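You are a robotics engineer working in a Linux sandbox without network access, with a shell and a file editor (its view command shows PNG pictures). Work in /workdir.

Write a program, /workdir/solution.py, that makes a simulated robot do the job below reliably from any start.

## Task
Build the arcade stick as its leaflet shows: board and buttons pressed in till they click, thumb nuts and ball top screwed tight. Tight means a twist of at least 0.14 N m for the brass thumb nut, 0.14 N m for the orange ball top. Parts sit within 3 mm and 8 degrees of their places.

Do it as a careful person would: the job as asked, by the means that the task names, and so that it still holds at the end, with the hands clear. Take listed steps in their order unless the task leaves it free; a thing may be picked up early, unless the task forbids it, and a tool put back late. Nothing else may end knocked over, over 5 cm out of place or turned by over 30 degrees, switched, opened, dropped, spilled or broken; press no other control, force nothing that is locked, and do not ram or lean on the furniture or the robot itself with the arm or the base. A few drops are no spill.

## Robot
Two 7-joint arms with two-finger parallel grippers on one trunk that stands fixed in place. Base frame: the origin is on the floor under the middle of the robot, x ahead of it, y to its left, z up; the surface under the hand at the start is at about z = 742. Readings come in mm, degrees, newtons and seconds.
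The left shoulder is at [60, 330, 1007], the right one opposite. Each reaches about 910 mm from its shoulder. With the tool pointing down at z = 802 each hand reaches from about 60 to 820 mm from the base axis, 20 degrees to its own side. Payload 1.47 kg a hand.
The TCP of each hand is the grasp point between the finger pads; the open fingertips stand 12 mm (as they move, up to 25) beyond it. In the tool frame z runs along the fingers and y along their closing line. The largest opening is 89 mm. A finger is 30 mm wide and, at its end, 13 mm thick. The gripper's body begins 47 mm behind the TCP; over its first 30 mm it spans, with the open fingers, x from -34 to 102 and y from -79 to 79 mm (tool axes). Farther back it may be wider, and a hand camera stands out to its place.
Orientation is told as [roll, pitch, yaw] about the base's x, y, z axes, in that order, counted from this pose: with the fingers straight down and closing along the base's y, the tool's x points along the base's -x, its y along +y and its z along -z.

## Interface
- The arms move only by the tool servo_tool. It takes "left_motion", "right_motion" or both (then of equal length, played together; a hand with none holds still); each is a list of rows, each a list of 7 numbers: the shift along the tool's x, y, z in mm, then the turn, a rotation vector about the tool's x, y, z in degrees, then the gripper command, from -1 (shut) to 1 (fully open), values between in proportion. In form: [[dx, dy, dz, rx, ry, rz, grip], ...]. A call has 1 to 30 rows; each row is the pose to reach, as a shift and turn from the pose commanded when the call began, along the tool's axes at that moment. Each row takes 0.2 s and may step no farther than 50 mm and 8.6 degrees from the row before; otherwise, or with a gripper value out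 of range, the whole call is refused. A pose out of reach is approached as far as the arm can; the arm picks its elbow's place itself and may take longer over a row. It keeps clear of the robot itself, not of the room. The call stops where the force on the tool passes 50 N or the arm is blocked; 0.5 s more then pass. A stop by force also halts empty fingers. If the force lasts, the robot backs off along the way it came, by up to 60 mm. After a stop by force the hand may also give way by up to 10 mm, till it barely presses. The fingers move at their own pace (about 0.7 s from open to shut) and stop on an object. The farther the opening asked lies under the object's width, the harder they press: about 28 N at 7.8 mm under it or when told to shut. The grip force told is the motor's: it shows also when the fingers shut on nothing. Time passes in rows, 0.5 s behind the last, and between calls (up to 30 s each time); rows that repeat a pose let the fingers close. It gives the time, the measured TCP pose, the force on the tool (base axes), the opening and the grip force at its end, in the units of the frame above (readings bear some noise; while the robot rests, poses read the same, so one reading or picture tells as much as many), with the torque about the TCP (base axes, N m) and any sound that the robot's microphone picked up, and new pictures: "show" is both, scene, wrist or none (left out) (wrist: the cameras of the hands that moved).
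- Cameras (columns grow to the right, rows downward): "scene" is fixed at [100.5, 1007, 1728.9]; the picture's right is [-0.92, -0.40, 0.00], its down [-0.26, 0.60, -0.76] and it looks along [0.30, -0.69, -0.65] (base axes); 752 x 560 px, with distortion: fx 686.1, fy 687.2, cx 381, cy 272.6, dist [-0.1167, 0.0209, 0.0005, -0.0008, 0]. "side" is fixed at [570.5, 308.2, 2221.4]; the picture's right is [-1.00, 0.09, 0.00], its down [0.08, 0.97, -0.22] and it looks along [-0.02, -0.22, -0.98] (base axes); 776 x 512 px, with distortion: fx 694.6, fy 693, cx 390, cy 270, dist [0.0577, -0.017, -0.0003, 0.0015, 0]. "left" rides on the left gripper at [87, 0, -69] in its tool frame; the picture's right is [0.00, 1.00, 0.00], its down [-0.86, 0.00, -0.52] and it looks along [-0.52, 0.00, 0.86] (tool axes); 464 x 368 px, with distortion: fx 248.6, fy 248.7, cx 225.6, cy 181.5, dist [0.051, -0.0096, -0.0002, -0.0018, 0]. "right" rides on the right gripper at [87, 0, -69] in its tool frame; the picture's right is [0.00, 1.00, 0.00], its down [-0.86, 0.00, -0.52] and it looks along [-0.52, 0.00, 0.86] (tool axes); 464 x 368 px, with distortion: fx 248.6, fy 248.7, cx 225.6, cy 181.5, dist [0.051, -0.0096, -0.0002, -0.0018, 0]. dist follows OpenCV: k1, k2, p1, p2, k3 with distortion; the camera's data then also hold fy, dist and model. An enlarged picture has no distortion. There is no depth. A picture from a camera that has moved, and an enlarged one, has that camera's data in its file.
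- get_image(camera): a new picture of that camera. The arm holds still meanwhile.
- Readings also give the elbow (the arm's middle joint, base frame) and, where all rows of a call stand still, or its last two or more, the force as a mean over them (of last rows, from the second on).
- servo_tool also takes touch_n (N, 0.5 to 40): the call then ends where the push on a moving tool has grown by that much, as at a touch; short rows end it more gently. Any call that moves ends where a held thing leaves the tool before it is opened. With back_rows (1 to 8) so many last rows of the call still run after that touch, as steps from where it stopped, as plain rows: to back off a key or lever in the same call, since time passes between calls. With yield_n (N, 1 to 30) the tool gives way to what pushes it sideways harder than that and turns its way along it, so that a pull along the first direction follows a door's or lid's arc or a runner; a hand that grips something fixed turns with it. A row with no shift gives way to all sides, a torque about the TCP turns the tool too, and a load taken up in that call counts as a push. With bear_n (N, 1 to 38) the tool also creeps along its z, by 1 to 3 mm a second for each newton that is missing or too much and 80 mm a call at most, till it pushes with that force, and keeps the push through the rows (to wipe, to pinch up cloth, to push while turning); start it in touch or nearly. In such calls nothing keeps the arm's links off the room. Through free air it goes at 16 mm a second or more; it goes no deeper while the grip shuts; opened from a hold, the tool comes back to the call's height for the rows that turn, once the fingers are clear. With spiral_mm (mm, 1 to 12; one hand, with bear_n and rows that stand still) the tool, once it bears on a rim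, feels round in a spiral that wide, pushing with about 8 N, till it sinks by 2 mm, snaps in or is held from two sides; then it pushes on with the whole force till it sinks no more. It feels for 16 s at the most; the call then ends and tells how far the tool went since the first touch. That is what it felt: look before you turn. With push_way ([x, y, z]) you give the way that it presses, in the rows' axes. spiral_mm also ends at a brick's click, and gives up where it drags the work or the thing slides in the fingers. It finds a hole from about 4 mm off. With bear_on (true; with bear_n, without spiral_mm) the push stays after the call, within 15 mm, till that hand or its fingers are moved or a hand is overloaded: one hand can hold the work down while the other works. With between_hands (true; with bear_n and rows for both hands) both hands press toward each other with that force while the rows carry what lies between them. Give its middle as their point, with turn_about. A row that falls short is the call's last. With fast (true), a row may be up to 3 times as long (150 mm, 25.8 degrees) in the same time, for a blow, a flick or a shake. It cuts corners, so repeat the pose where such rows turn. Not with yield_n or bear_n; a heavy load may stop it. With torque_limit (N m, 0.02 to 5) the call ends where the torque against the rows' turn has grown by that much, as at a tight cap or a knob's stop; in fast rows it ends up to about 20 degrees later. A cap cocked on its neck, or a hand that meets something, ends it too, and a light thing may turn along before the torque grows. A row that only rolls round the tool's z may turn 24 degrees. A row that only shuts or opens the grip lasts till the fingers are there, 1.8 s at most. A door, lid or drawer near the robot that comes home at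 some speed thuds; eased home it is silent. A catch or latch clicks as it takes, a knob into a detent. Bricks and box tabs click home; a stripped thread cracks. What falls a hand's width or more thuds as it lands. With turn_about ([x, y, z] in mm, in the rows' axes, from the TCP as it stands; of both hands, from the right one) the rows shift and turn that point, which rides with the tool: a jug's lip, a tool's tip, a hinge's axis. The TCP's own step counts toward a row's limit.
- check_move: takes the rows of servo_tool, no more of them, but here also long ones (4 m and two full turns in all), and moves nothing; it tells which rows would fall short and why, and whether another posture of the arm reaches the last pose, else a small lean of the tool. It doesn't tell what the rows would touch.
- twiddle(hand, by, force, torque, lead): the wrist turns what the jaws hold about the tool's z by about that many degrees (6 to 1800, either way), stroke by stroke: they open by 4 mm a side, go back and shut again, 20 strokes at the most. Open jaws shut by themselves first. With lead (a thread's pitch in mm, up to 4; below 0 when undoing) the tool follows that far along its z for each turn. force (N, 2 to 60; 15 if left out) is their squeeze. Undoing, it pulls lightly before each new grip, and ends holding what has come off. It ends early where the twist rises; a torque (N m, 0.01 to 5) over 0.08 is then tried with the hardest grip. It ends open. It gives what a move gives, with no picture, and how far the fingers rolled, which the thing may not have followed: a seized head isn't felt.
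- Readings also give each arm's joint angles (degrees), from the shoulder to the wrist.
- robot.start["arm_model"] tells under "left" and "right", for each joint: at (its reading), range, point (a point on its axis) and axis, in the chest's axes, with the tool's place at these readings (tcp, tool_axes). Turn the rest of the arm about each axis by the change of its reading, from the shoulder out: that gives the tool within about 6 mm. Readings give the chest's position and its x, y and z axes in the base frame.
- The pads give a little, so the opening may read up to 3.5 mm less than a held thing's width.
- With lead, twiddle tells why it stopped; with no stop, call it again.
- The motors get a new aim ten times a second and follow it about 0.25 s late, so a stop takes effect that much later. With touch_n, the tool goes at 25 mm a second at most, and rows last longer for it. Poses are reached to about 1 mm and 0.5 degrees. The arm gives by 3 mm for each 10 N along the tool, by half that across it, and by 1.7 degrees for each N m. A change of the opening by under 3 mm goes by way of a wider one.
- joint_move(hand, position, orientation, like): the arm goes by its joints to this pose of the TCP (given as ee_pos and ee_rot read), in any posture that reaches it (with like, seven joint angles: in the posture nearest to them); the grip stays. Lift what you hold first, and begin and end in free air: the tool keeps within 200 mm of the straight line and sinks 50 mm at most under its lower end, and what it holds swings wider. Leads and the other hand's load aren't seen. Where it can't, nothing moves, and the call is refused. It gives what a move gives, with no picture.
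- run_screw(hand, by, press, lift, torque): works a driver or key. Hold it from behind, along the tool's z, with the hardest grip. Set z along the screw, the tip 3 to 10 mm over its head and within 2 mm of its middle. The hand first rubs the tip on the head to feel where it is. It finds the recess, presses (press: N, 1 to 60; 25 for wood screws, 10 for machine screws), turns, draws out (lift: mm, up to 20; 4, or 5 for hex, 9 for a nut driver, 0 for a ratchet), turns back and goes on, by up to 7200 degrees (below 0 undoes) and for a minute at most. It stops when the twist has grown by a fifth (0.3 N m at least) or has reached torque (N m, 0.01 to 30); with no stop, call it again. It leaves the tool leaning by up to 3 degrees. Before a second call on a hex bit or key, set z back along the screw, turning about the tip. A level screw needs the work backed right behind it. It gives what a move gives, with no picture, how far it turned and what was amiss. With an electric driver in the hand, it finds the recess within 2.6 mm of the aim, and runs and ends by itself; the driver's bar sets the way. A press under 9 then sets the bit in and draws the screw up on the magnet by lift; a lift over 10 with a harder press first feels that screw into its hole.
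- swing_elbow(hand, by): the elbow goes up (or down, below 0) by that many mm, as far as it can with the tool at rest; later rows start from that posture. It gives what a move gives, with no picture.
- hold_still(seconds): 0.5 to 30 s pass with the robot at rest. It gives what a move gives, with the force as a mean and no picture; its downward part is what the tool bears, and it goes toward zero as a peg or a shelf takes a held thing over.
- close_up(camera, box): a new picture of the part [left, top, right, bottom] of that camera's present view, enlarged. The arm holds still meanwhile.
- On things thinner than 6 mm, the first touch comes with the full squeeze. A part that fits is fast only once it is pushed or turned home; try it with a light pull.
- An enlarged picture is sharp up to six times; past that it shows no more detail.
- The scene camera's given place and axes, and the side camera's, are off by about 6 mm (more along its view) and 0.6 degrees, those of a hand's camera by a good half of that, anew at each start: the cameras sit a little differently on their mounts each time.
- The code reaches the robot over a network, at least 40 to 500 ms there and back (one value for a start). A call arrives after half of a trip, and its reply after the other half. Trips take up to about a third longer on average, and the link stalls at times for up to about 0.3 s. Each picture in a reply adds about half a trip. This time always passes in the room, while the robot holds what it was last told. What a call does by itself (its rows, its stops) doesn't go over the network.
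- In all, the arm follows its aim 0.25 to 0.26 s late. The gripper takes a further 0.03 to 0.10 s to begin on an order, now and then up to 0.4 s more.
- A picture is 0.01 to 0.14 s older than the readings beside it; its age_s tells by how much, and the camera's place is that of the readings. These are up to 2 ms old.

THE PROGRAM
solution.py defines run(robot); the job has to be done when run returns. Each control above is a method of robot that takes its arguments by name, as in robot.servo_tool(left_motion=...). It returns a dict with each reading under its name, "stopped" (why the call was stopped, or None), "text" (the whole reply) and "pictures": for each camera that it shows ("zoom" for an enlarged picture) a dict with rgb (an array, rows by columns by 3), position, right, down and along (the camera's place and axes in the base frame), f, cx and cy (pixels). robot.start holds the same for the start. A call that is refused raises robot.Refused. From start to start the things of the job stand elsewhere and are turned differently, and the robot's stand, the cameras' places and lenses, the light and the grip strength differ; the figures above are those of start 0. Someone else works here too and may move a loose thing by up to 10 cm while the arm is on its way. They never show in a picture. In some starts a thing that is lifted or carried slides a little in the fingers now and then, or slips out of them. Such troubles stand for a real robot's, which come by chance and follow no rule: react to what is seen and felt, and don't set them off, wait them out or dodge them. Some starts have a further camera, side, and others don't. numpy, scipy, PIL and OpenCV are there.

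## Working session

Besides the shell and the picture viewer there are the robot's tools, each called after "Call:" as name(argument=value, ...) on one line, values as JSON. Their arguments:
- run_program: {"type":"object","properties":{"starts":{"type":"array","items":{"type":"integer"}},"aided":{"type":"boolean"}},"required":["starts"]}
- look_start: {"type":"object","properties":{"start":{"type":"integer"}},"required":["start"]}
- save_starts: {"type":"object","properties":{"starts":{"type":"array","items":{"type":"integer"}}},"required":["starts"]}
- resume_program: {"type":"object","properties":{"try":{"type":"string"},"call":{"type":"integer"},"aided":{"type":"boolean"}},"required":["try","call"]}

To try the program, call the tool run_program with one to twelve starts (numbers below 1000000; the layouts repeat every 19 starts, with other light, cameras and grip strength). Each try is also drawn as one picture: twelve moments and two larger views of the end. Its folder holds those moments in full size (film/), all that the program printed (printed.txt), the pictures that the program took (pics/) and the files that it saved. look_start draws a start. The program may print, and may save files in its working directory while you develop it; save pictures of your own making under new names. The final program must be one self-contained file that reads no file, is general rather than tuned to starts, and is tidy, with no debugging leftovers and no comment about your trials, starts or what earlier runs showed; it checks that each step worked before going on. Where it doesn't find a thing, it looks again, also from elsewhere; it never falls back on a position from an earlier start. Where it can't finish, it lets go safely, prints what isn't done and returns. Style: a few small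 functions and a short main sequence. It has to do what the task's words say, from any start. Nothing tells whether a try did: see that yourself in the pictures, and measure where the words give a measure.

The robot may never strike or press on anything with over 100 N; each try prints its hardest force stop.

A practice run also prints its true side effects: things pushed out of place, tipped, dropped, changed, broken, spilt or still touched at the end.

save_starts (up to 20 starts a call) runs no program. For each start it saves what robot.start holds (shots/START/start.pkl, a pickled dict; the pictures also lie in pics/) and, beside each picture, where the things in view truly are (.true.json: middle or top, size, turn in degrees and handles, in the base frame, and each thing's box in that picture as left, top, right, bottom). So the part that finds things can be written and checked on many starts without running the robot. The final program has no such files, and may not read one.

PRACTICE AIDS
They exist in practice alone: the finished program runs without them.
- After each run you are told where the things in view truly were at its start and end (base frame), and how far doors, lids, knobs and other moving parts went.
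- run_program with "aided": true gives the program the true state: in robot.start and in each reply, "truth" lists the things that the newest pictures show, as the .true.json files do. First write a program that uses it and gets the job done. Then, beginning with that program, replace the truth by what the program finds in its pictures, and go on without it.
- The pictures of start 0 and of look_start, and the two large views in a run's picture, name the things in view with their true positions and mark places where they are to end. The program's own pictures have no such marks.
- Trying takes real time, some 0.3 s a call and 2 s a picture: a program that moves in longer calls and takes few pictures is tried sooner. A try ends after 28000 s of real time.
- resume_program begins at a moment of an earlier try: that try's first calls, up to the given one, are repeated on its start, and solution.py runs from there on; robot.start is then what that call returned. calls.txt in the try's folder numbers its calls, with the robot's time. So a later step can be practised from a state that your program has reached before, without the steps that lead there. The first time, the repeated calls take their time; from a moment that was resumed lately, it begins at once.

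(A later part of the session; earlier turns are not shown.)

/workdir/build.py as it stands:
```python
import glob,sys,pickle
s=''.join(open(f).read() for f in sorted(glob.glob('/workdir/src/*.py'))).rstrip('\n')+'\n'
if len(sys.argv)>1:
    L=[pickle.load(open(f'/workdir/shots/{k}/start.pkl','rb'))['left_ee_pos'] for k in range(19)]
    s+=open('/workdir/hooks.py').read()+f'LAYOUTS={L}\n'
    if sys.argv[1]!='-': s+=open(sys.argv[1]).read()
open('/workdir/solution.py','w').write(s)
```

```bash
cd /workdir && awk '/^STEP 5 /{f++} /^STEP 6 /{exit} f>=2' runs/027_start57/log.txt | grep "twiddle\|_id_\|bear\|follow" | sed -E 's/ j\[[^]]*\]//; s/ \[[0-9]+\] / /; s/<screw<fasten//' | cut -c1-330 | tail -28
```

```text
  k049_follow_case_top q 0.75 [375.0, -161.62, 792.0] yaw -89.6 tilt 0.0 moved [0.11, -0.11, 0.0] in case [0.1, 0.1, 50.0]
  k050_id_thumb q 0.92 [443.75, -279.7, 799.64] yaw -89.7 tilt 0.0 moved [0.15, -0.61, 0.64] in case [118.6, 67.9, 57.6]
    t1195 r bear<mount [443.1, -279.7, 828.8] [0.0, 0.1, -162.6] F[-1.4, 0.6, 2.8] o21.3 
    t1264 r twiddle<tighten [443.9, -279.6, 826.1] [0.8, 0.3, 36.2] F[-0.3, -0.1, 0.7] o32.8 fingers rolled: 1240.0 | strokes: 8
    t1338 r twiddle<tighten [443.7, -279.4, 822.8] [-0.8, -0.2, -134.4] F[0.2, 0.2, -0.4] o32.8 fingers rolled: 929.0 | strokes: 8 | stopped: the twist at the wrist rose to the torque asked for
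    t1356 r twiddle<tighten [443.6, -279.5, 822.7] [0.9, 0.4, 45.6] F[0.2, 0.1, 0.6] o32.8 fingers rolled: 180.0 | strokes: 3
    t1392 r twiddle<tighten [443.2, -279.7, 822.8] [-0.8, -0.5, -168.7] F[0.2, 0.2, -0.8] o32.8 fingers rolled: 266.0 | strokes: 4 | stopped: the twist at the wrist rose to the torque asked for
    t1416 r twiddle<tighten [443.2, -279.8, 822.9] [-0.9, -0.7, -168.2] F[0.0, 0.4, -1.0] o32.8 fingers rolled: 180.0 | strokes: 4
    t1427 r twiddle<tighten [443.2, -279.7, 823.0] [-0.6, -0.7, -170.7] F[-0.4, -0.5, -0.4] o32.8 fingers rolled: 2.0 | strokes: 2 | stopped: the twist at the wrist rose to the torque asked for
    t1446 r twiddle<tighten [443.3, -279.8, 823.1] [-0.8, -0.8, -170.6] F[0.1, 0.2, 0.1] o32.8 fingers rolled: 180.0 | strokes: 3
  k051_follow_case_top q 0.81 [374.54, -161.58, 792.0] yaw -89.5 tilt 0.0 moved [-0.31, -0.36, -0.0] in case [0.4, -0.3, 50.0]
  k052_id_thumb q 0.90 [443.19, -279.24, 794.8] yaw -89.6 tilt 0.0 moved [-0.32, -0.22, -0.2] in case [118.2, 67.7, 52.8]
    t1474 r bear<mount [442.7, -279.5, 825.0] [0.3, 0.3, -162.6] F[0.0, -3.8, 1.6] o21.5 
    t1485 r twiddle<tighten [442.7, -279.5, 824.9] [0.3, 0.3, -172.1] F[0.1, 0.7, -0.3] o32.9 fingers rolled: 2.0 | strokes: 2 | stopped: the twist at the wrist rose to the torque asked for
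    t1518 r twiddle<tighten [442.9, -279.3, 824.4] [0.3, 0.4, -170.6] F[-0.2, 0.3, -0.3] o32.9 fingers rolled: 180.0 | strokes: 5
    t1540 r twiddle<tighten [442.9, -279.5, 824.2] [-0.1, 0.4, 124.0] F[-0.3, -0.1, 0.6] o32.9 fingers rolled: 61.0 | strokes: 4 | stopped: the twist at the wrist rose to the torque asked for
    t1567 r twiddle<tighten [442.8, -280.2, 823.6] [0.1, 0.4, 125.2] F[0.3, -0.7, -0.3] o33.4 fingers rolled: 180.0 | strokes: 4
    t1591 r twiddle<tighten [442.8, -279.6, 823.4] [0.3, 0.0, -147.7] F[0.7, 0.2, -0.8] o32.5 fingers rolled: 94.0 | strokes: 4 | stopped: the twist at the wrist rose to the torque asked for
    t1600 r twiddle<tighten [442.9, -279.6, 823.3] [-0.3, 0.0, 32.6] F[0.7, -0.4, 0.1] o32.5 fingers rolled: 180.0 | strokes: 2
    t1620 r twiddle<tighten [443.2, -279.4, 823.1] [0.2, 0.1, -147.8] F[-0.2, -0.7, 0.7] o32.5 fingers rolled: 0.0 | strokes: 2 | stopped: the twist at the wrist rose to the torque asked for
    t1629 r twiddle<tighten [442.6, -279.7, 822.9] [-0.3, 0.1, 32.2] F[-0.1, -0.2, 0.2] o32.5 fingers rolled: 180.0 | strokes: 2
  k053_follow_case_top q 0.75 [374.57, -162.01, 792.0] yaw -89.8 tilt 0.0 moved [-0.48, -0.77, -0.0] in case [0.8, -0.5, 50.0]
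  k054_id_thumb q 0.90 [442.83, -279.75, 794.67] yaw -89.8 tilt 0.0 moved [-0.21, -0.01, -0.33] in case [118.0, 67.8, 52.7]
    t1659 r bear<mount [442.7, -279.8, 822.6] [0.3, 0.0, -162.2] F[-3.2, 3.5, 2.1] o22.2 
    t1670 r twiddle<tighten [442.8, -279.7, 822.5] [0.2, 0.1, -177.1] F[0.5, -0.5, 0.0] o33.5 fingers rolled: 13.0 | strokes: 2 | stopped: the twist at the wrist rose to the torque asked for
    t1682 r twiddle<tighten [443.0, -279.7, 822.5] [0.2, 0.1, -177.8] F[0.2, 0.0, 0.4] o32.7 fingers rolled: 2.0 | strokes: 2 | stopped: the twist at the wrist rose to the torque asked for
  k055_follow_case_top q 0.79 [374.22, -161.62, 792.0] yaw -89.7 tilt 0.0 moved [-1.13, -1.26, 0.0] in case [1.3, -1.1, 50.0]
  k056_id_thumb q 0.90 [442.73, -279.72, 794.62] yaw -89.7 tilt 0.0 moved [-0.11, -0.46, -0.38] in case [118.5, 67.9, 52.6]
```

```bash
cd /workdir && awk 'length>120{print FILENAME":"FNR}' src/*.py; python3 build.py - && (OMP_NUM_THREADS=1 OPENBLAS_NUM_THREADS=1 timeout 500 python3 mock.py 5 | tail -3); grep -c Traceback /tmp/m/log.txt; grep -c DONE /tmp/m/log.txt; cp -r src src_028
```

```text
The arcade stick is built.
0
20
```

Call:
run_program(starts=[69,70,71,72,73,74,75,76,77,78,79,80])

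```text
start 69: the program ran to its end; ended at 3195 s after 1411 calls; force stops 0; side effects: none; picture: runs/028_start69/film.png
truly, at the start (base frame, mm): arcade stick case middle [322.0, -209.0, 775.0], turned 81.0 degrees; lever unit middle [475.0, 20.0, 783.0], turned 40.0 degrees; top panel middle [324.0, 187.0, 763.0], turned -83.0 degrees; orange shaft sleeve middle [359.0, 381.0, 757.0], turned -78.0 degrees; black dust washer middle [524.0, 213.0, 763.0], turned 90.0 degrees; green encoder board middle [515.0, 127.0, 766.0], turned -90.0 degrees; brass thumb nut middle [503.0, 275.0, 756.0], turned -154.0 degrees; brass thumb nut middle [733.0, 323.0, 748.0], turned 33.0 degrees; brass thumb nut middle [626.0, 311.0, 748.0], turned 109.0 degrees; brass thumb nut middle [468.0, 216.0, 756.0], turned -103.0 degrees; red arcade button middle [607.0, -285.0, 759.0], turned 97.0 degrees; red arcade button middle [474.0, -214.0, 759.0], turned -152.0 degrees; yellow arcade button middle [392.0, -4.0, 759.0], turned -177.0 degrees; yellow arcade button middle [548.0, -243.0, 759.0], turned -152.0 degrees; green arcade button middle [610.0, -230.0, 759.0], turned 17.0 degrees; green arcade button middle [310.0, 0.0, 759.0], turned -156.0 degrees
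truly, at the end (base frame, mm): arcade stick case middle [307.0, -217.0, 775.0], turned 79.0 degrees; lever unit middle [295.0, -296.0, 790.0], turned 79.0 degrees; top panel middle [307.0, -217.0, 794.0], turned 79.0 degrees; orange shaft sleeve middle [359.0, 381.0, 757.0], turned -78.0 degrees; black dust washer middle [524.0, 213.0, 763.0], turned 90.0 degrees; green encoder board middle [307.0, -177.0, 760.0], turned 78.0 degrees; brass thumb nut middle [503.0, 275.0, 756.0], turned -154.0 degrees; brass thumb nut middle [733.0, 323.0, 748.0], turned 33.0 degrees; brass thumb nut middle [217.0, -320.0, 801.0], turned -177.0 degrees; brass thumb nut middle [468.0, 216.0, 756.0], turned -103.0 degrees; red arcade button middle [607.0, -285.0, 759.0], turned 97.0 degrees; red arcade button middle [474.0, -214.0, 759.0], turned -152.0 degrees; yellow arcade button middle [392.0, -4.0, 759.0], turned -177.0 degrees; yellow arcade button middle [548.0, -243.0, 759.0], turned -152.0 degrees; green arcade button middle [610.0, -230.0, 759.0], turned 17.0 degrees; green arcade button middle [310.0, 0.0, 759.0], turned -156.0 degrees
Looking again: the left hand didn't get there: out of reach.
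Looking again: no hand can get there.
Looking again: no thumb nut is in sight.
Looking again: no thumb nut is in sight.
Looking again: no thumb nut is in sight.
Looking again: no thumb nut is in sight.
Looking again: no thumb nut is in sight.
Looking again: no thumb nut is in sight.
Looking again: no thumb nut is in sight.
Looking again: no thumb nut is in sight.
Stopped, since no thumb nut is in sight. Not done: thumb nut, thumb nut, thumb nut, red button, red button, yellow button, yellow button, green button, green button, blue button, blue button, white button, white button, sleeve, dust washer, ball top.

start 70: the program ran to its end; ended at 2953 s after 1022 calls; force stops 0; side effects: none; picture: runs/028_start70/film.png
truly, at the start (base frame, mm): arcade stick case middle [332.0, -62.0, 775.0], turned 90.0 degrees; lever unit middle [477.0, 51.0, 783.0], turned -85.0 degrees; top panel middle [309.0, 225.0, 763.0], turned -97.0 degrees; orange shaft sleeve middle [573.0, 280.0, 757.0], turned -60.0 degrees; black dust washer middle [525.0, 248.0, 763.0], turned 90.0 degrees; green encoder board middle [517.0, 162.0, 766.0], turned -90.0 degrees; brass thumb nut middle [613.0, 319.0, 748.0], turned 54.0 degrees; brass thumb nut middle [447.0, 188.0, 756.0], turned -97.0 degrees; brass thumb nut middle [461.0, 446.0, 748.0], turned -72.0 degrees; brass thumb nut middle [562.0, 324.0, 753.0], turned -88.0 degrees; red arcade button middle [459.0, -271.0, 759.0], turned 94.0 degrees; red arcade button middle [651.0, -225.0, 759.0], turned 136.0 degrees; yellow arcade button middle [552.0, 84.0, 759.0], turned -136.0 degrees; yellow arcade button middle [522.0, -140.0, 759.0], turned -131.0 degrees; green arcade button middle [466.0, -43.0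, 759.0], turned 153.0 degrees; green arcade button middle [455.0, -194.0, 759.0], turned -86.0 degrees
truly, at the end (base frame, mm): arcade stick case middle [333.0, -60.0, 775.0], turned 89.0 degrees; lever unit middle [336.0, -141.0, 790.0], turned -179.0 degrees; top panel middle [333.0, -61.0, 793.0], turned 90.0 degrees; orange shaft sleeve middle [336.0, -141.0, 806.0], turned 154.0 degrees; black dust washer middle [336.0, -141.0, 796.0], turned -31.0 degrees; green encoder board middle [326.0, -20.0, 760.0], turned 89.0 degrees; brass thumb nut middle [264.0, -178.0, 801.0], turned 132.0 degrees; brass thumb nut middle [266.0, 58.0, 801.0], turned -170.0 degrees; brass thumb nut middle [400.0, -179.0, 801.0], turned 147.0 degrees; brass thumb nut middle [402.0, 57.0, 801.0], turned 92.0 degrees; red arcade button middle [328.0, -71.0, 787.0], turned 164.0 degrees; red arcade button middle [366.0, -71.0, 787.0], turned -87.0 degrees; yellow arcade button middle [352.0, -35.0, 787.0], turned -162.0 degrees; yellow arcade button middle [314.0, -34.0, 787.0], turned 4.0 degrees; green arcade button middle [314.0, 2.0, 787.0], turned -119.0 degrees; green arcade button middle [352.0, 1.0, 787.0], turned 18.0 degrees
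The arcade stick is built.

start 71: the program ran to its end; ended at 2697 s after 1119 calls; force stops 0; side effects: none; picture: runs/028_start71/film.png
truly, at the start (base frame, mm): arcade stick case middle [317.0, -189.0, 775.0], turned 98.0 degrees; lever unit middle [499.0, -20.0, 783.0], turned -85.0 degrees; top panel middle [288.0, 152.0, 763.0], turned -90.0 degrees; orange shaft sleeve middle [661.0, 242.0, 757.0], turned -161.0 degrees; black dust washer middle [525.0, 148.0, 763.0], turned 90.0 degrees; green encoder board middle [517.0, 62.0, 766.0], turned -90.0 degrees; brass thumb nut middle [462.0, 183.0, 756.0], turned 89.0 degrees; brass thumb nut middle [469.0, 78.0, 756.0], turned 59.0 degrees; brass thumb nut middle [621.0, 348.0, 748.0], turned -13.0 degrees; brass thumb nut middle [576.0, 41.0, 748.0], turned -26.0 degrees; red arcade button middle [471.0, -226.0, 759.0], turned 102.0 degrees; red arcade button middle [516.0, -313.0, 759.0], turned -100.0 degrees; yellow arcade button middle [524.0, -155.0, 759.0], turned 109.0 degrees; yellow arcade button middle [461.0, -292.0, 759.0], turned -170.0 degrees; green arcade button middle [566.0, -61.0, 759.0], turned 73.0 degrees; blue arcade button middle [648.0, -311.0, 759.0], turned -13.0 degrees
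truly, at the end (base frame, mm): arcade stick case middle [316.0, -188.0, 775.0], turned 97.0 degrees; lever unit middle [329.0, -267.0, 790.0], turned 8.0 degrees; top panel middle [316.0, -189.0, 793.0], turned 97.0 degrees; orange shaft sleeve middle [329.0, -268.0, 806.0], turned -46.0 degrees; black dust washer middle [329.0, -267.0, 796.0], turned -39.0 degrees; green encoder board middle [303.0, -150.0, 760.0], turned 96.0 degrees; brass thumb nut middle [369.0, -63.0, 801.0], turned 165.0 degrees; brass thumb nut middle [234.0, -80.0, 801.0], turned -37.0 degrees; brass thumb nut middle [262.0, -314.0, 801.0], turned -130.0 degrees; brass thumb nut middle [397.0, -297.0, 801.0], turned -141.0 degrees; red arcade button middle [312.0, -200.0, 787.0], turned 155.0 degrees; red arcade button middle [350.0, -195.0, 787.0], turned -20.0 degrees; yellow arcade button middle [331.0, -161.0, 787.0], turned -113.0 degrees; yellow arcade button middle [294.0, -166.0, 787.0], turned -23.0 degrees; green arcade button middle [327.0, -125.0, 787.0], turned 10.0 degrees; green arcade button middle [289.0, -130.0, 787.0], turned 34.0 degrees
Looking again: the thumb nut has moved.
Looking again: no thumb nut is in sight.
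The arcade stick is built.

start 72: the program ran to its end; ended at 3218 s after 1095 calls; force stops 0; side effects: none; picture: runs/028_start72/film.png
truly, at the start (base frame, mm): arcade stick case middle [310.0, -205.0, 775.0], turned -92.0 degrees; lever unit middle [651.0, 286.0, 783.0], turned -175.0 degrees; top panel middle [312.0, 145.0, 763.0], turned -98.0 degrees; orange shaft sleeve middle [578.0, 265.0, 757.0], turned 24.0 degrees; black dust washer middle [525.0, 148.0, 763.0], turned 90.0 degrees; green encoder board middle [517.0, 62.0, 766.0], turned -90.0 degrees; brass thumb nut middle [462.0, 155.0, 756.0], turned -118.0 degrees; brass thumb nut middle [447.0, -67.0, 748.0], turned 169.0 degrees; brass thumb nut middle [465.0, 38.0, 756.0], turned 36.0 degrees; brass thumb nut middle [543.0, -37.0, 748.0], turned -37.0 degrees; red arcade button middle [515.0, -359.0, 759.0], turned -178.0 degrees; red arcade button middle [533.0, -103.0, 759.0], turned -91.0 degrees; yellow arcade button middle [546.0, -168.0, 759.0], turned 168.0 degrees; yellow arcade button middle [607.0, -391.0, 759.0], turned 59.0 degrees; green arcade button middle [423.0, -375.0, 759.0], turned -64.0 degrees; green arcade button middle [446.0, -225.0, 759.0], turned -31.0 degrees
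truly, at the end (base frame, mm): arcade stick case middle [311.0, -206.0, 775.0], turned -91.0 degrees; lever unit middle [308.0, -125.0, 790.0], turned 90.0 degrees; top panel middle [311.0, -205.0, 793.0], turned -90.0 degrees; orange shaft sleeve middle [308.0, -126.0, 806.0], turned -131.0 degrees; black dust washer middle [308.0, -126.0, 796.0], turned -104.0 degrees; green encoder board middle [319.0, -246.0, 760.0], turned -91.0 degrees; brass thumb nut middle [378.0, -324.0, 801.0], turned 172.0 degrees; brass thumb nut middle [380.0, -88.0, 801.0], turned 119.0 degrees; brass thumb nut middle [242.0, -323.0, 801.0], turned -3.0 degrees; brass thumb nut middle [244.0, -87.0, 801.0], turned -124.0 degrees; red arcade button middle [316.0, -195.0, 787.0], turned -120.0 degrees; red arcade button middle [278.0, -195.0, 787.0], turned -106.0 degrees; yellow arcade button middle [330.0, -231.0, 787.0], turned -45.0 degrees; yellow arcade button middle [292.0, -231.0, 787.0], turned 76.0 degrees; green arcade button middle [292.0, -267.0, 787.0], turned -46.0 degrees; green arcade button middle [330.0, -267.0, 787.0], turned 27.0 degrees
Looking again: the lever unit has moved.
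The arcade stick is built.

start 73: the program ran to its end; ended at 2042 s after 822 calls; force stops 0; side effects: none; picture: runs/028_start73/film.png
truly, at the start (base frame, mm): arcade stick case middle [367.0, -131.0, 775.0], turned -94.0 degrees; lever unit middle [602.0, 26.0, 783.0], turned 13.0 degrees; top panel middle [340.0, 170.0, 763.0], turned -90.0 degrees; orange shaft sleeve middle [554.0, 395.0, 757.0], turned -172.0 degrees; black dust washer middle [575.0, 198.0, 763.0], turned 90.0 degrees; green encoder board middle [567.0, 112.0, 766.0], turned -90.0 degrees; brass thumb nut middle [642.0, 209.0, 748.0], turned -66.0 degrees; brass thumb nut middle [500.0, 124.0, 756.0], turned -129.0 degrees; brass thumb nut middle [657.0, 310.0, 748.0], turned -162.0 degrees; brass thumb nut middle [505.0, 343.0, 756.0], turned -156.0 degrees; red arcade button middle [624.0, -374.0, 759.0], turned 63.0 degrees; red arcade button middle [341.0, -322.0, 759.0], turned -177.0 degrees; yellow arcade button middle [537.0, -51.0, 759.0], turned 57.0 degrees; yellow arcade button middle [653.0, -251.0, 759.0], turned 144.0 degrees; green arcade button middle [462.0, -336.0, 759.0], turned -9.0 degrees; green arcade button middle [518.0, 34.0, 759.0], turned -157.0 degrees
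truly, at the end (base frame, mm): arcade stick case middle [367.0, -131.0, 775.0], turned -94.0 degrees; lever unit middle [369.0, -52.0, 790.0], turned -4.0 degrees; top panel middle [340.0, 170.0, 763.0], turned -90.0 degrees; orange shaft sleeve middle [554.0, 395.0, 757.0], turned -172.0 degrees; black dust washer middle [575.0, 198.0, 763.0], turned 90.0 degrees; green encoder board middle [418.0, -59.0, 759.0], turned -91.0 degrees; brass thumb nut middle [642.0, 209.0, 748.0], turned -66.0 degrees; brass thumb nut middle [500.0, 124.0, 756.0], turned -129.0 degrees; brass thumb nut middle [657.0, 310.0, 748.0], turned -162.0 degrees; brass thumb nut middle [505.0, 343.0, 756.0], turned -156.0 degrees; red arcade button middle [624.0, -374.0, 759.0], turned 63.0 degrees; red arcade button middle [341.0, -322.0, 759.0], turned -177.0 degrees; yellow arcade button middle [537.0, -51.0, 759.0], turned 57.0 degrees; yellow arcade button middle [653.0, -251.0, 759.0], turned 144.0 degrees; green arcade button middle [462.0, -336.0, 759.0], turned -9.0 degrees; green arcade button middle [518.0, 34.0, 759.0], turned -157.0 degrees
Looking again: the left hand didn't get there: stopped in row 14 (left hand): the held thing left the tool; the commanded pose is now the measured one.
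Looking again: no board is in sight.
Looking again: the board has moved.
Looking again: no board is in sight.
Looking again: the board has moved.
Looking again: the board has moved.
Looking again: the board has moved.
Looking again: the board has moved.
Looking again: the board has moved.
Stopped, since no board is in sight. Not done: board, top panel, thumb nut, thumb nut, thumb nut, thumb nut, red button, red button, yellow button, yellow button, green button, green button, blue button, blue button, white button, white button, sleeve, dust washer, ball top.

start 74: the program ran to its end; ended at 2847 s after 1064 calls; force stops 0; side effects: none; picture: runs/028_start74/film.png
truly, at the start (base frame, mm): arcade stick case middle [364.0, -220.0, 775.0], turned -89.0 degrees; lever unit middle [514.0, -134.0, 783.0], turned 139.0 degrees; top panel middle [354.0, 68.0, 763.0], turned -97.0 degrees; orange shaft sleeve middle [671.0, 191.0, 757.0], turned -68.0 degrees; black dust washer middle [575.0, 98.0, 763.0], turned 90.0 degrees; green encoder board middle [567.0, 12.0, 766.0], turned -90.0 degrees; brass thumb nut middle [635.0, 260.0, 748.0], turned -143.0 degrees; brass thumb nut middle [497.0, -3.0, 756.0], turned -23.0 degrees; brass thumb nut middle [555.0, 271.0, 748.0], turned 135.0 degrees; brass thumb nut middle [406.0, 286.0, 748.0], turned 169.0 degrees; red arcade button middle [555.0, -301.0, 759.0], turned 75.0 degrees; red arcade button middle [527.0, -242.0, 759.0], turned -143.0 degrees; yellow arcade button middle [539.0, -61.0, 759.0], turned 93.0 degrees; yellow arcade button middle [435.0, -454.0, 759.0], turned -140.0 degrees; green arcade button middle [636.0, -384.0, 759.0], turned 115.0 degrees; green arcade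 button middle [530.0, -387.0, 759.0], turned -57.0 degrees
truly, at the end (base frame, mm): arcade stick case middle [361.0, -220.0, 775.0], turned -89.0 degrees; lever unit middle [356.0, -140.0, 790.0], turned -178.0 degrees; top panel middle [361.0, -220.0, 793.0], turned -89.0 degrees; orange shaft sleeve middle [356.0, -140.0, 806.0], turned 83.0 degrees; black dust washer middle [356.0, -140.0, 796.0], turned -29.0 degrees; green encoder board middle [370.0, -260.0, 760.0], turned -89.0 degrees; brass thumb nut middle [292.0, -103.0, 801.0], turned 136.0 degrees; brass thumb nut middle [294.0, -339.0, 801.0], turned -67.0 degrees; brass thumb nut middle [430.0, -338.0, 801.0], turned 179.0 degrees; brass thumb nut middle [428.0, -102.0, 801.0], turned 29.0 degrees; red arcade button middle [366.0, -210.0, 787.0], turned -165.0 degrees; red arcade button middle [328.0, -210.0, 787.0], turned -81.0 degrees; yellow arcade button middle [381.0, -246.0, 787.0], turned 135.0 degrees; yellow arcade button middle [343.0, -246.0, 787.0], turned -47.0 degrees; green arcade button middle [343.0, -282.0, 787.0], turned -114.0 degrees; green arcade button middle [381.0, -282.0, 787.0], turned 13.0 degrees
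Looking again: no hand can get there.
The arcade stick is built.

start 75: the program ran to its end; ended at 2497 s after 1035 calls; force stops 0; side effects: none; picture: runs/028_start75/film.png
truly, at the start (base frame, mm): arcade stick case middle [419.0, -71.0, 775.0], turned -94.0 degrees; lever unit middle [568.0, 59.0, 783.0], turned -88.0 degrees; top panel middle [432.0, 221.0, 763.0], turned -91.0 degrees; orange shaft sleeve middle [701.0, 150.0, 757.0], turned 43.0 degrees; black dust washer middle [625.0, 248.0, 763.0], turned 90.0 degrees; green encoder board middle [617.0, 162.0, 766.0], turned -90.0 degrees; brass thumb nut middle [699.0, 253.0, 748.0], turned -85.0 degrees; brass thumb nut middle [568.0, 436.0, 748.0], turned -158.0 degrees; brass thumb nut middle [630.0, 338.0, 756.0], turned 127.0 degrees; brass thumb nut middle [708.0, 373.0, 748.0], turned 10.0 degrees; red arcade button middle [683.0, 107.0, 759.0], turned 3.0 degrees; red arcade button middle [609.0, -80.0, 759.0], turned -78.0 degrees; yellow arcade button middle [566.0, -133.0, 759.0], turned 87.0 degrees; yellow arcade button middle [681.0, -229.0, 759.0], turned 114.0 degrees; green arcade button middle [684.0, -323.0, 759.0], turned 170.0 degrees; green arcade button middle [660.0, 41.0, 759.0], turned -42.0 degrees
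truly, at the end (base frame, mm): arcade stick case middle [417.0, -71.0, 775.0], turned -95.0 degrees; lever unit middle [420.0, 10.0, 790.0], turned 176.0 degrees; top panel middle [417.0, -70.0, 793.0], turned -94.0 degrees; orange shaft sleeve middle [420.0, 10.0, 806.0], turned 34.0 degrees; black dust washer middle [420.0, 10.0, 796.0], turned -19.0 degrees; green encoder board middle [422.0, -111.0, 760.0], turned -94.0 degrees; brass thumb nut middle [476.0, -194.0, 801.0], turned -119.0 degrees; brass thumb nut middle [494.0, 42.0, 801.0], turned 74.0 degrees; brass thumb nut middle [359.0, 52.0, 801.0], turned -31.0 degrees; brass thumb nut middle [340.0, -183.0, 801.0], turned 151.0 degrees; red arcade button middle [385.0, -58.0, 787.0], turned 32.0 degrees; red arcade button middle [423.0, -61.0, 787.0], turned -55.0 degrees; yellow arcade button middle [434.0, -98.0, 787.0], turned 83.0 degrees; yellow arcade button middle [396.0, -95.0, 787.0], turned -146.0 degrees; green arcade button middle [394.0, -131.0, 787.0], turned 16.0 degrees; green arcade button middle [431.0, -133.0, 787.0], turned -32.0 degrees
Looking again: the right hand didn't get there: stopped in row 12 (right hand): the held thing left the tool; the commanded pose is now the measured one.
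The arcade stick is built.

start 76: the program ran to its end; ended at 2266 s after 939 calls; force stops 0; side effects: none; picture: runs/028_start76/film.png
truly, at the start (base frame, mm): arcade stick case middle [375.0, -163.0, 775.0], turned -90.0 degrees; lever unit middle [523.0, -56.0, 783.0], turned -90.0 degrees; top panel middle [380.0, 115.0, 763.0], turned -90.0 degrees; orange shaft sleeve middle [458.0, 290.0, 757.0], turned 15.0 degrees; black dust washer middle [575.0, 148.0, 763.0], turned 90.0 degrees; green encoder board middle [567.0, 62.0, 766.0], turned -90.0 degrees; brass thumb nut middle [665.0, 254.0, 748.0], turned 161.0 degrees; brass thumb nut middle [531.0, 306.0, 750.0], turned 68.0 degrees; brass thumb nut middle [400.0, 278.0, 748.0], turned -171.0 degrees; brass thumb nut middle [671.0, 324.0, 748.0], turned -62.0 degrees; red arcade button middle [719.0, -419.0, 759.0], turned 163.0 degrees; red arcade button middle [583.0, -352.0, 759.0], turned -109.0 degrees; yellow arcade button middle [598.0, -103.0, 759.0], turned 165.0 degrees; yellow arcade button middle [517.0, -363.0, 759.0], turned 47.0 degrees; green arcade button middle [555.0, -185.0, 759.0], turned 87.0 degrees; green arcade button middle [624.0, -281.0, 759.0], turned -156.0 degrees
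truly, at the end (base frame, mm): arcade stick case middle [374.0, -162.0, 775.0], turned -89.0 degrees; lever unit middle [369.0, -82.0, 790.0], turned -88.0 degrees; top panel middle [374.0, -162.0, 793.0], turned -89.0 degrees; orange shaft sleeve middle [369.0, -82.0, 806.0], turned 3.0 degrees; black dust washer middle [369.0, -82.0, 796.0], turned -29.0 degrees; green encoder board middle [382.0, -202.0, 760.0], turned -90.0 degrees; brass thumb nut middle [305.0, -44.0, 801.0], turned 26.0 degrees; brass thumb nut middle [443.0, -279.0, 801.0], turned 129.0 degrees; brass thumb nut middle [441.0, -43.0, 801.0], turned 112.0 degrees; brass thumb nut middle [307.0, -280.0, 801.0], turned 105.0 degrees; red arcade button middle [341.0, -153.0, 787.0], turned -167.0 degrees; red arcade button middle [379.0, -152.0, 787.0], turned -18.0 degrees; yellow arcade button middle [394.0, -188.0, 787.0], turned 119.0 degrees; yellow arcade button middle [356.0, -189.0, 787.0], turned 136.0 degrees; green arcade button middle [394.0, -224.0, 787.0], turned 100.0 degrees; green arcade button middle [356.0, -225.0, 787.0], turned 54.0 degrees
The arcade stick is built.

start 77: the program ran to its end; ended at 2759 s after 1164 calls; force stops 0; side effects: none; picture: runs/028_start77/film.png
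truly, at the start (base frame, mm): arcade stick case middle [342.0, -184.0, 775.0], turned -94.0 degrees; lever unit middle [483.0, -36.0, 783.0], turned -85.0 degrees; top panel middle [305.0, 109.0, 763.0], turned -85.0 degrees; orange shaft sleeve middle [422.0, 10.0, 757.0], turned -39.0 degrees; black dust washer middle [525.0, 148.0, 763.0], turned 90.0 degrees; green encoder board middle [517.0, 62.0, 766.0], turned -90.0 degrees; brass thumb nut middle [350.0, 315.0, 748.0], turned 138.0 degrees; brass thumb nut middle [560.0, 327.0, 748.0], turned -42.0 degrees; brass thumb nut middle [599.0, 243.0, 748.0], turned -108.0 degrees; brass thumb nut middle [511.0, -109.0, 748.0], turned 28.0 degrees; red arcade button middle [538.0, -197.0, 759.0], turned -152.0 degrees; red arcade button middle [545.0, -264.0, 759.0], turned 100.0 degrees; yellow arcade button middle [464.0, -111.0, 759.0], turned 90.0 degrees; yellow arcade button middle [450.0, -439.0, 759.0], turned 61.0 degrees; green arcade button middle [389.0, -380.0, 759.0], turned -67.0 degrees; green arcade button middle [585.0, -54.0, 759.0], turned -59.0 degrees
truly, at the end (base frame, mm): arcade stick case middle [339.0, -183.0, 775.0], turned -93.0 degrees; lever unit middle [340.0, -103.0, 790.0], turned -92.0 degrees; top panel middle [340.0, -183.0, 793.0], turned -93.0 degrees; orange shaft sleeve middle [340.0, -103.0, 806.0], turned -62.0 degrees; black dust washer middle [340.0, -103.0, 796.0], turned -48.0 degrees; green encoder board middle [345.0, -224.0, 760.0], turned -93.0 degrees; brass thumb nut middle [264.0, -297.0, 801.0], turned -97.0 degrees; brass thumb nut middle [400.0, -305.0, 801.0], turned 83.0 degrees; brass thumb nut middle [278.0, -62.0, 801.0], turned -173.0 degrees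; brass thumb nut middle [414.0, -70.0, 801.0], turned 112.0 degrees; red arcade button middle [345.0, -173.0, 787.0], turned -172.0 degrees; red arcade button middle [307.0, -171.0, 787.0], turned -159.0 degrees; yellow arcade button middle [357.0, -210.0, 787.0], turned -168.0 degrees; yellow arcade button middle [319.0, -208.0, 787.0], turned 70.0 degrees; green arcade button middle [317.0, -244.0, 787.0], turned -40.0 degrees; green arcade button middle [355.0, -246.0, 787.0], turned -123.0 degrees
Looking again: the right hand didn't get there: stopped in row 8 (right hand): the held thing left the tool; the commanded pose is now the measured one.
Looking again: the thumb nut has moved.
The arcade stick is built.

start 78: the program ran to its end; ended at 3912 s after 1110 calls; force stops 0; side effects: none; picture: runs/028_start78/film.png
truly, at the start (base frame, mm): arcade stick case middle [384.0, -181.0, 775.0], turned -88.0 degrees; lever unit middle [539.0, -21.0, 783.0], turned -90.0 degrees; top panel middle [358.0, 116.0, 763.0], turned -99.0 degrees; orange shaft sleeve middle [635.0, -6.0, 757.0], turned 22.0 degrees; black dust washer middle [575.0, 148.0, 763.0], turned 90.0 degrees; green encoder board middle [567.0, 62.0, 766.0], turned -90.0 degrees; brass thumb nut middle [563.0, 409.0, 748.0], turned -149.0 degrees; brass thumb nut middle [639.0, 164.0, 748.0], turned 18.0 degrees; brass thumb nut middle [652.0, 311.0, 748.0], turned -88.0 degrees; brass thumb nut middle [581.0, -119.0, 748.0], turned 37.0 degrees; red arcade button middle [607.0, -185.0, 759.0], turned 79.0 degrees; red arcade button middle [694.0, -240.0, 759.0], turned 152.0 degrees; yellow arcade button middle [517.0, -174.0, 759.0], turned 143.0 degrees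; yellow arcade button middle [517.0, -336.0, 759.0], turned -93.0 degrees; green arcade button middle [418.0, -390.0, 759.0], turned 169.0 degrees; green arcade button middle [517.0, -98.0, 759.0], turned -160.0 degrees
truly, at the end (base frame, mm): arcade stick case middle [380.0, -181.0, 775.0], turned -88.0 degrees; lever unit middle [374.0, -101.0, 790.0], turned -87.0 degrees; top panel middle [381.0, -182.0, 793.0], turned -88.0 degrees; orange shaft sleeve middle [374.0, -101.0, 806.0], turned 25.0 degrees; black dust washer middle [374.0, -101.0, 796.0], turned -31.0 degrees; green encoder board middle [390.0, -221.0, 760.0], turned -88.0 degrees; brass thumb nut middle [452.0, -297.0, 801.0], turned 0.0 degrees; brass thumb nut middle [309.0, -65.0, 801.0], turned -22.0 degrees; brass thumb nut middle [316.0, -301.0, 801.0], turned 115.0 degrees; brass thumb nut middle [445.0, -61.0, 801.0], turned -11.0 degrees; red arcade button middle [386.0, -172.0, 787.0], turned 126.0 degrees; red arcade button middle [348.0, -173.0, 787.0], turned 31.0 degrees; yellow arcade button middle [401.0, -207.0, 787.0], turned -151.0 degrees; yellow arcade button middle [363.0, -208.0, 787.0], turned -17.0 degrees; green arcade button middle [364.0, -244.0, 787.0], turned -172.0 degrees; green arcade button middle [402.0, -243.0, 787.0], turned -97.0 degrees
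The arcade stick is built.

start 79: the program ran to its end; ended at 3784 s after 1042 calls; force stops 0; side effects: none; picture: runs/028_start79/film.png
truly, at the start (base frame, mm): arcade stick case middle [376.0, -121.0, 775.0], turned -91.0 degrees; lever unit middle [546.0, -116.0, 783.0], turned 4.0 degrees; top panel middle [348.0, 173.0, 763.0], turned -98.0 degrees; orange shaft sleeve middle [494.0, 177.0, 765.0], turned -83.0 degrees; black dust washer middle [575.0, 248.0, 763.0], turned 90.0 degrees; green encoder board middle [567.0, 162.0, 766.0], turned -90.0 degrees; brass thumb nut middle [586.0, 384.0, 756.0], turned 150.0 degrees; brass thumb nut middle [620.0, 338.0, 748.0], turned 112.0 degrees; brass thumb nut middle [435.0, 364.0, 748.0], turned -167.0 degrees; brass thumb nut middle [631.0, 204.0, 748.0], turned -57.0 degrees; red arcade button middle [500.0, 75.0, 759.0], turned -69.0 degrees; red arcade button middle [625.0, -112.0, 759.0], turned 78.0 degrees; yellow arcade button middle [587.0, -16.0, 759.0], turned -35.0 degrees; yellow arcade button middle [442.0, -309.0, 759.0], turned -6.0 degrees; green arcade button middle [630.0, -197.0, 759.0], turned -99.0 degrees; green arcade button middle [679.0, -311.0, 759.0], turned 113.0 degrees
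truly, at the end (base frame, mm): arcade stick case middle [375.0, -121.0, 775.0], turned -92.0 degrees; lever unit middle [373.0, -41.0, 790.0], turned -1.0 degrees; top panel middle [375.0, -121.0, 793.0], turned -92.0 degrees; orange shaft sleeve middle [373.0, -40.0, 806.0], turned -114.0 degrees; black dust washer middle [373.0, -40.0, 796.0], turned -17.0 degrees; green encoder board middle [382.0, -161.0, 760.0], turned -91.0 degrees; brass thumb nut middle [303.0, -237.0, 801.0], turned 20.0 degrees; brass thumb nut middle [439.0, -241.0, 801.0], turned -119.0 degrees; brass thumb nut middle [446.0, -5.0, 801.0], turned 58.0 degrees; brass thumb nut middle [310.0, -1.0, 801.0], turned -88.0 degrees; red arcade button middle [343.0, -110.0, 787.0], turned -10.0 degrees; red arcade button middle [381.0, -111.0, 787.0], turned 20.0 degrees; yellow arcade button middle [394.0, -147.0, 787.0], turned -66.0 degrees; yellow arcade button middle [356.0, -146.0, 787.0], turned 57.0 degrees; green arcade button middle [393.0, -183.0, 787.0], turned 4.0 degrees; green arcade button middle [355.0, -182.0, 787.0], turned 109.0 degrees
The arcade stick is built.

start 80: the program ran to its end; ended at 3245 s after 1252 calls; force stops 0; side effects: none; picture: runs/028_start80/film.png
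truly, at the start (base frame, mm): arcade stick case middle [465.0, -231.0, 775.0], turned -94.0 degrees; lever unit middle [635.0, -82.0, 783.0], turned -112.0 degrees; top panel middle [449.0, 94.0, 763.0], turned -90.0 degrees; orange shaft sleeve middle [518.0, 253.0, 757.0], turned 149.0 degrees; black dust washer middle [675.0, 98.0, 763.0], turned 90.0 degrees; green encoder board middle [667.0, 12.0, 766.0], turned -90.0 degrees; brass thumb nut middle [766.0, 226.0, 748.0], turned 154.0 degrees; brass thumb nut middle [744.0, 136.0, 748.0], turned -30.0 degrees; brass thumb nut middle [612.0, 294.0, 748.0], turned -157.0 degrees; brass thumb nut middle [622.0, 163.0, 756.0], turned -92.0 degrees; red arcade button middle [741.0, 31.0, 759.0], turned -81.0 degrees; red arcade button middle [826.0, -306.0, 759.0], turned 44.0 degrees; yellow arcade button middle [640.0, -267.0, 759.0], turned 49.0 degrees; yellow arcade button middle [517.0, -421.0, 759.0], turned -78.0 degrees; green arcade button middle [730.0, -401.0, 759.0], turned 11.0 degrees; green arcade button middle [656.0, -337.0, 759.0], turned 40.0 degrees
truly, at the end (base frame, mm): arcade stick case middle [463.0, -231.0, 775.0], turned -94.0 degrees; lever unit middle [464.0, -151.0, 790.0], turned -93.0 degrees; top panel middle [462.0, -230.0, 793.0], turned -94.0 degrees; orange shaft sleeve middle [464.0, -151.0, 806.0], turned 121.0 degrees; black dust washer middle [464.0, -150.0, 796.0], turned -19.0 degrees; green encoder board middle [468.0, -271.0, 760.0], turned -94.0 degrees; brass thumb nut middle [523.0, -353.0, 801.0], turned 9.0 degrees; brass thumb nut middle [403.0, -108.0, 801.0], turned 164.0 degrees; brass thumb nut middle [538.0, -117.0, 801.0], turned 44.0 degrees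; brass thumb nut middle [387.0, -344.0, 801.0], turned -105.0 degrees; red arcade button middle [468.0, -220.0, 787.0], turned -99.0 degrees; red arcade button middle [430.0, -218.0, 787.0], turned 160.0 degrees; yellow arcade button middle [479.0, -257.0, 787.0], turned 106.0 degrees; yellow arcade button middle [441.0, -255.0, 787.0], turned -52.0 degrees; green arcade button middle [439.0, -291.0, 787.0], turned 113.0 degrees; green arcade button middle [477.0, -293.0, 787.0], turned 5.0 degrees
Looking again: the left hand didn't get there: stopped in row 8 (left hand): the held thing left the tool; the commanded pose is now the measured one.
The arcade stick is built.
```

```bash
cd /workdir; python3 sm.py 028 | sed 's/\*\[lower<touch\]/*/g' | cut -c1-700; grep -n "SETBACK\|STEP\|DONE" runs/028_start69/log.txt | cut -c1-150 | head -30
```

```text
69 pre: 0l: 1b:* 2t: 3t:! 3t:(0?)(0?)(0?)(0?)(800)(0?)(0?)(0?)(1070)(302T)(1T) 4t:![take<advan][take<advan][lower<take][lower<touch][take<advan][lower<take][take<advan][lower<take][lower<touch][take<advan][lower<take]! 4t:!!!!! 4t:!!!!! 4t:!!!!! 4t:!!!!! 4t:!!!!! 4t:!!!!! 4t:!!!!! 4t:!!!!! 4t:!!!!!
70 pre: 0l: 1b:+ 2t:JJ 3t:(1080)(1080)(900)(299)(398)(425T)(114T) 4t:(1070)(1080)(294)(2T)(180)(568)(22T)(180)(198T)(147T) 5t:(1220)(976T)(147T) 6t:D(1050)(1080)(423)(303)(848)(397T)(1T) 7r:* 8r:* 9y:* 10y:* 11g:* 12g:* 13b:* 14b:* 15w:* 16w:* 17s: 18d: 19b:(1080)(312T)(2T)
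71 pre: 0l: 1b:* 2t: 3t:! 3t:!S(700)(1190)(306T)(180)(2T)(1T) 4t:!!!! 4t:(1070)(1080)(42T)(2T) 5t:S(1100)(1042T)(1T) 6t:(1060)(1080)(211T)(143T) 7r:* 8r:* 9y:* 10y:* 11g:* 12g:* 13b:* 14b:* 15w:* 16w:* 17s:S 18d: 19b:(1120)(302T)(2T)
72 pre: 0l:! 0l:S 1b:+ 2t: 3t:(1080)(1080)(721)(212T)(59T) 4t:(1090)(1080)(11T)(89T) 5t:(1110)(1087)(1T)(180)(212T)(180)(82T)(141T) 6t:(1060)(1080)(407)(336T)(180)(403?)(0?)(0?)(0?)(382?)(0?)(0?)(0?)(710)(202T)(143T) 7r:* 8r:* 9y:* 10y:* 11g:* 12g:* 13b:* 14b:* 15w:* 16w:* 17s: 18d: 19b:(1080)(312T)(2T)
73 pre: 0l: 1b:[travel<go_to]! 1b:!!! 1b:!! 1b:!!!!! 1b:!!! 1b:! 1b:! 1b:!!! 1b:! 1b:!!!!!
74 pre: 0l: 1b:+S 2t:![lower<take]!D 2t:SRSR 3t:(1260)(929T)(2T) 4t:(1080)(1080)(11T)(18T) 5t:DS(1250)(919T)(2T) 6t:(1090)(1080)(11T)(2T) 7r:* 8r:* 9y:* 10y:* 11g:* 12g:* 13b:* 14b:* 15w:* 16w:* 17s: 18d: 19b:(1050)(342T)(2T)
75 pre: 0l: 1b:+ 2t: 3t:(1050)(1110)(31T)(1T) 4t:[lower<take](1040)(1080)(61T)(1T) 5t:(1240)(929T)(2T) 6t:(1080)(1080)(21T)(2T) 7r:* 8r:* 9y:* 10y:* 11g:* 12g:<thud>[travel<go_to]! 12g:!D* 13b:* 14b:* 15w:* 16w:* 17s:D 18d: 19b:(1050)(389T)(2T)
76 pre: 0l:S 1b:+ 2t: 3t:S(1080)(1080)(11T)(2T) 4t:(1090)(1080)(11T)(2T) 5t:(1060)(1080)(31T)(2T) 6t:(1060)(1110)(2T)(2T) 7r:* 8r:D* 9y:* 10y:* 11g:* 12g:* 13b:* 14b:* 15w:* 16w:* 17s:S 18d: 19b:(1080)(312T)(2T)
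77 pre: 0l:![lower<take][travel<go_to]! 0l:! 1b:+ 2t: 3t:(1060)(1080)(41T)(1T) 4t:[take<advan][lower<take](1090)(1080)(2T)(1T) 5t:(1110)(1032T)(2T) 6t:! 6t:![lower<take](700)(1010)(475T)(1T) 7r:* 8r:* 9y:* 10y:* 11g:* 12g:* 13b:D* 14b:* 15w:* 16w:* 17s: 18d:R 19b:(1080)(311T)(2T)
78 pre: 0l: 1b:* 2t: 3t:(1070)(1080)(721)(849)(600)(29T)(180)(522)(504)(216T)(180)(413)(594)(472)(434T)(180)(448T)(1T) 4t:D(1090)(1070)(600)(174T)(180)(11T)(180)(563)(842)(40T)(1T) 5t:D(1060)(1080)(274T)(180)(623)(881)(291T)(180)(408T)(180)(613T)(2T) 6t:(1130)(1040)(492T)(2T) 7r:* 8r:* 9y:* 10y:* 11g:* 12g:* 13b:* 14b:* 15w:* 16w:* 17s:D 18d: 19b:(1080)(312T)(2T)
79 pre: 0l: 1b:+ 2t: 3t:(1050)(1110)(439T)(93T) 4t:D(1050)(1080)(85T)(180)(31T)(161T) 5t:(1060)(1080)(211T)(180)(405T)(180)(230T)(180)(199T)(180)(266T)(180)(434T)(180)(760)(479T)(180)(629)(614)(247T)(180)(660)(781)(2T)(2T) 6t:(1070)(1080)(331)(146T)(180)(77T)(180)(495T)(1T) 7r:* 8r:* 9y:* 10y:* 11g:* 12g:* 13b:* 14b:* 15w:* 16w:* 17s:S 18d: 19b:(1050)(342T)(2T)
80 pre: 0l: 1b:D+ 2t: 3t:(1070)(1080)(61T)(180)(1T)(180)(2T)(45T) 4t:[lower<take]D(1060)(1080)(213T)(180)(814T)(180)(385T)(180)(155T)(49T) 5t:[lower<take]D(1070)(1080)(303T)(180)(699)(2T)(180)(216T)(21T) 6t:<thud>[travel<go_to]! 6t:![lower<take]DD(1110)(1080)(89T)(91T) 7r:D* 8r:D* 9y:* 10y:* 11g:* 12g:* 13b:* 14b:* 15w:* 16w:* 17s: 18d: 19b:(1070)(364T)(2T)
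74:STEP 0 lever unit [-80.  -4.   7.] t202 [432] cpu 45
115:DONE lever unit case [321.88, -208.68, 742.0] yaw 80.8 tilt 0.0
116:STEP 1 board [40.   8.  13.5] t294 [532] cpu 49
163:DONE board case [322.17, -208.69, 742.0] yaw 80.9 tilt 0.0
164:STEP 2 top panel [ 0.  0. 50.] t387 [647] cpu 54
230:DONE top panel case [322.04, -208.38, 742.0] yaw 81.0 tilt 0.0
231:STEP 3 thumb nut [-118.   68.   53.] t498 [780] cpu 58
294:SETBACK the left hand didn't get there: out of reach
334:STEP 3 thumb nut [-118.   68.   53.] t727 [1098] cpu 110
422:DONE thumb nut case [322.41, -208.53, 742.0] yaw 80.8 tilt 0.0
423:STEP 4 thumb nut [-118.  -68.   53.] t1068 [1686] cpu 116
430:SETBACK the thumb nut isn't where it was expected
599:SETBACK no hand can get there
637:STEP 4 thumb nut [-118.  -68.   53.] t1460 [2239] cpu 196
643:SETBACK the thumb nut isn't where it was expected
651:SETBACK the thumb nut isn't where it was expected
657:SETBACK the thumb nut isn't where it was expected
663:SETBACK the thumb nut isn't where it was expected
664:SETBACK no thumb nut is in sight
702:STEP 4 thumb nut [-118.  -68.   53.] t1656 [2516] cpu 256
713:SETBACK the thumb nut isn't where it was expected
722:SETBACK the thumb nut isn't where it was expected
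728:SETBACK the thumb nut isn't where it was expected
734:SETBACK the thumb nut isn't where it was expected
735:SETBACK no thumb nut is in sight
774:STEP 4 thumb nut [-118.  -68.   53.] t1864 [2824] cpu 316
780:SETBACK the thumb nut isn't where it was expected
788:SETBACK the thumb nut isn't where it was expected
794:SETBACK the thumb nut isn't where it was expected
801:SETBACK the thumb nut isn't where it was expected
```

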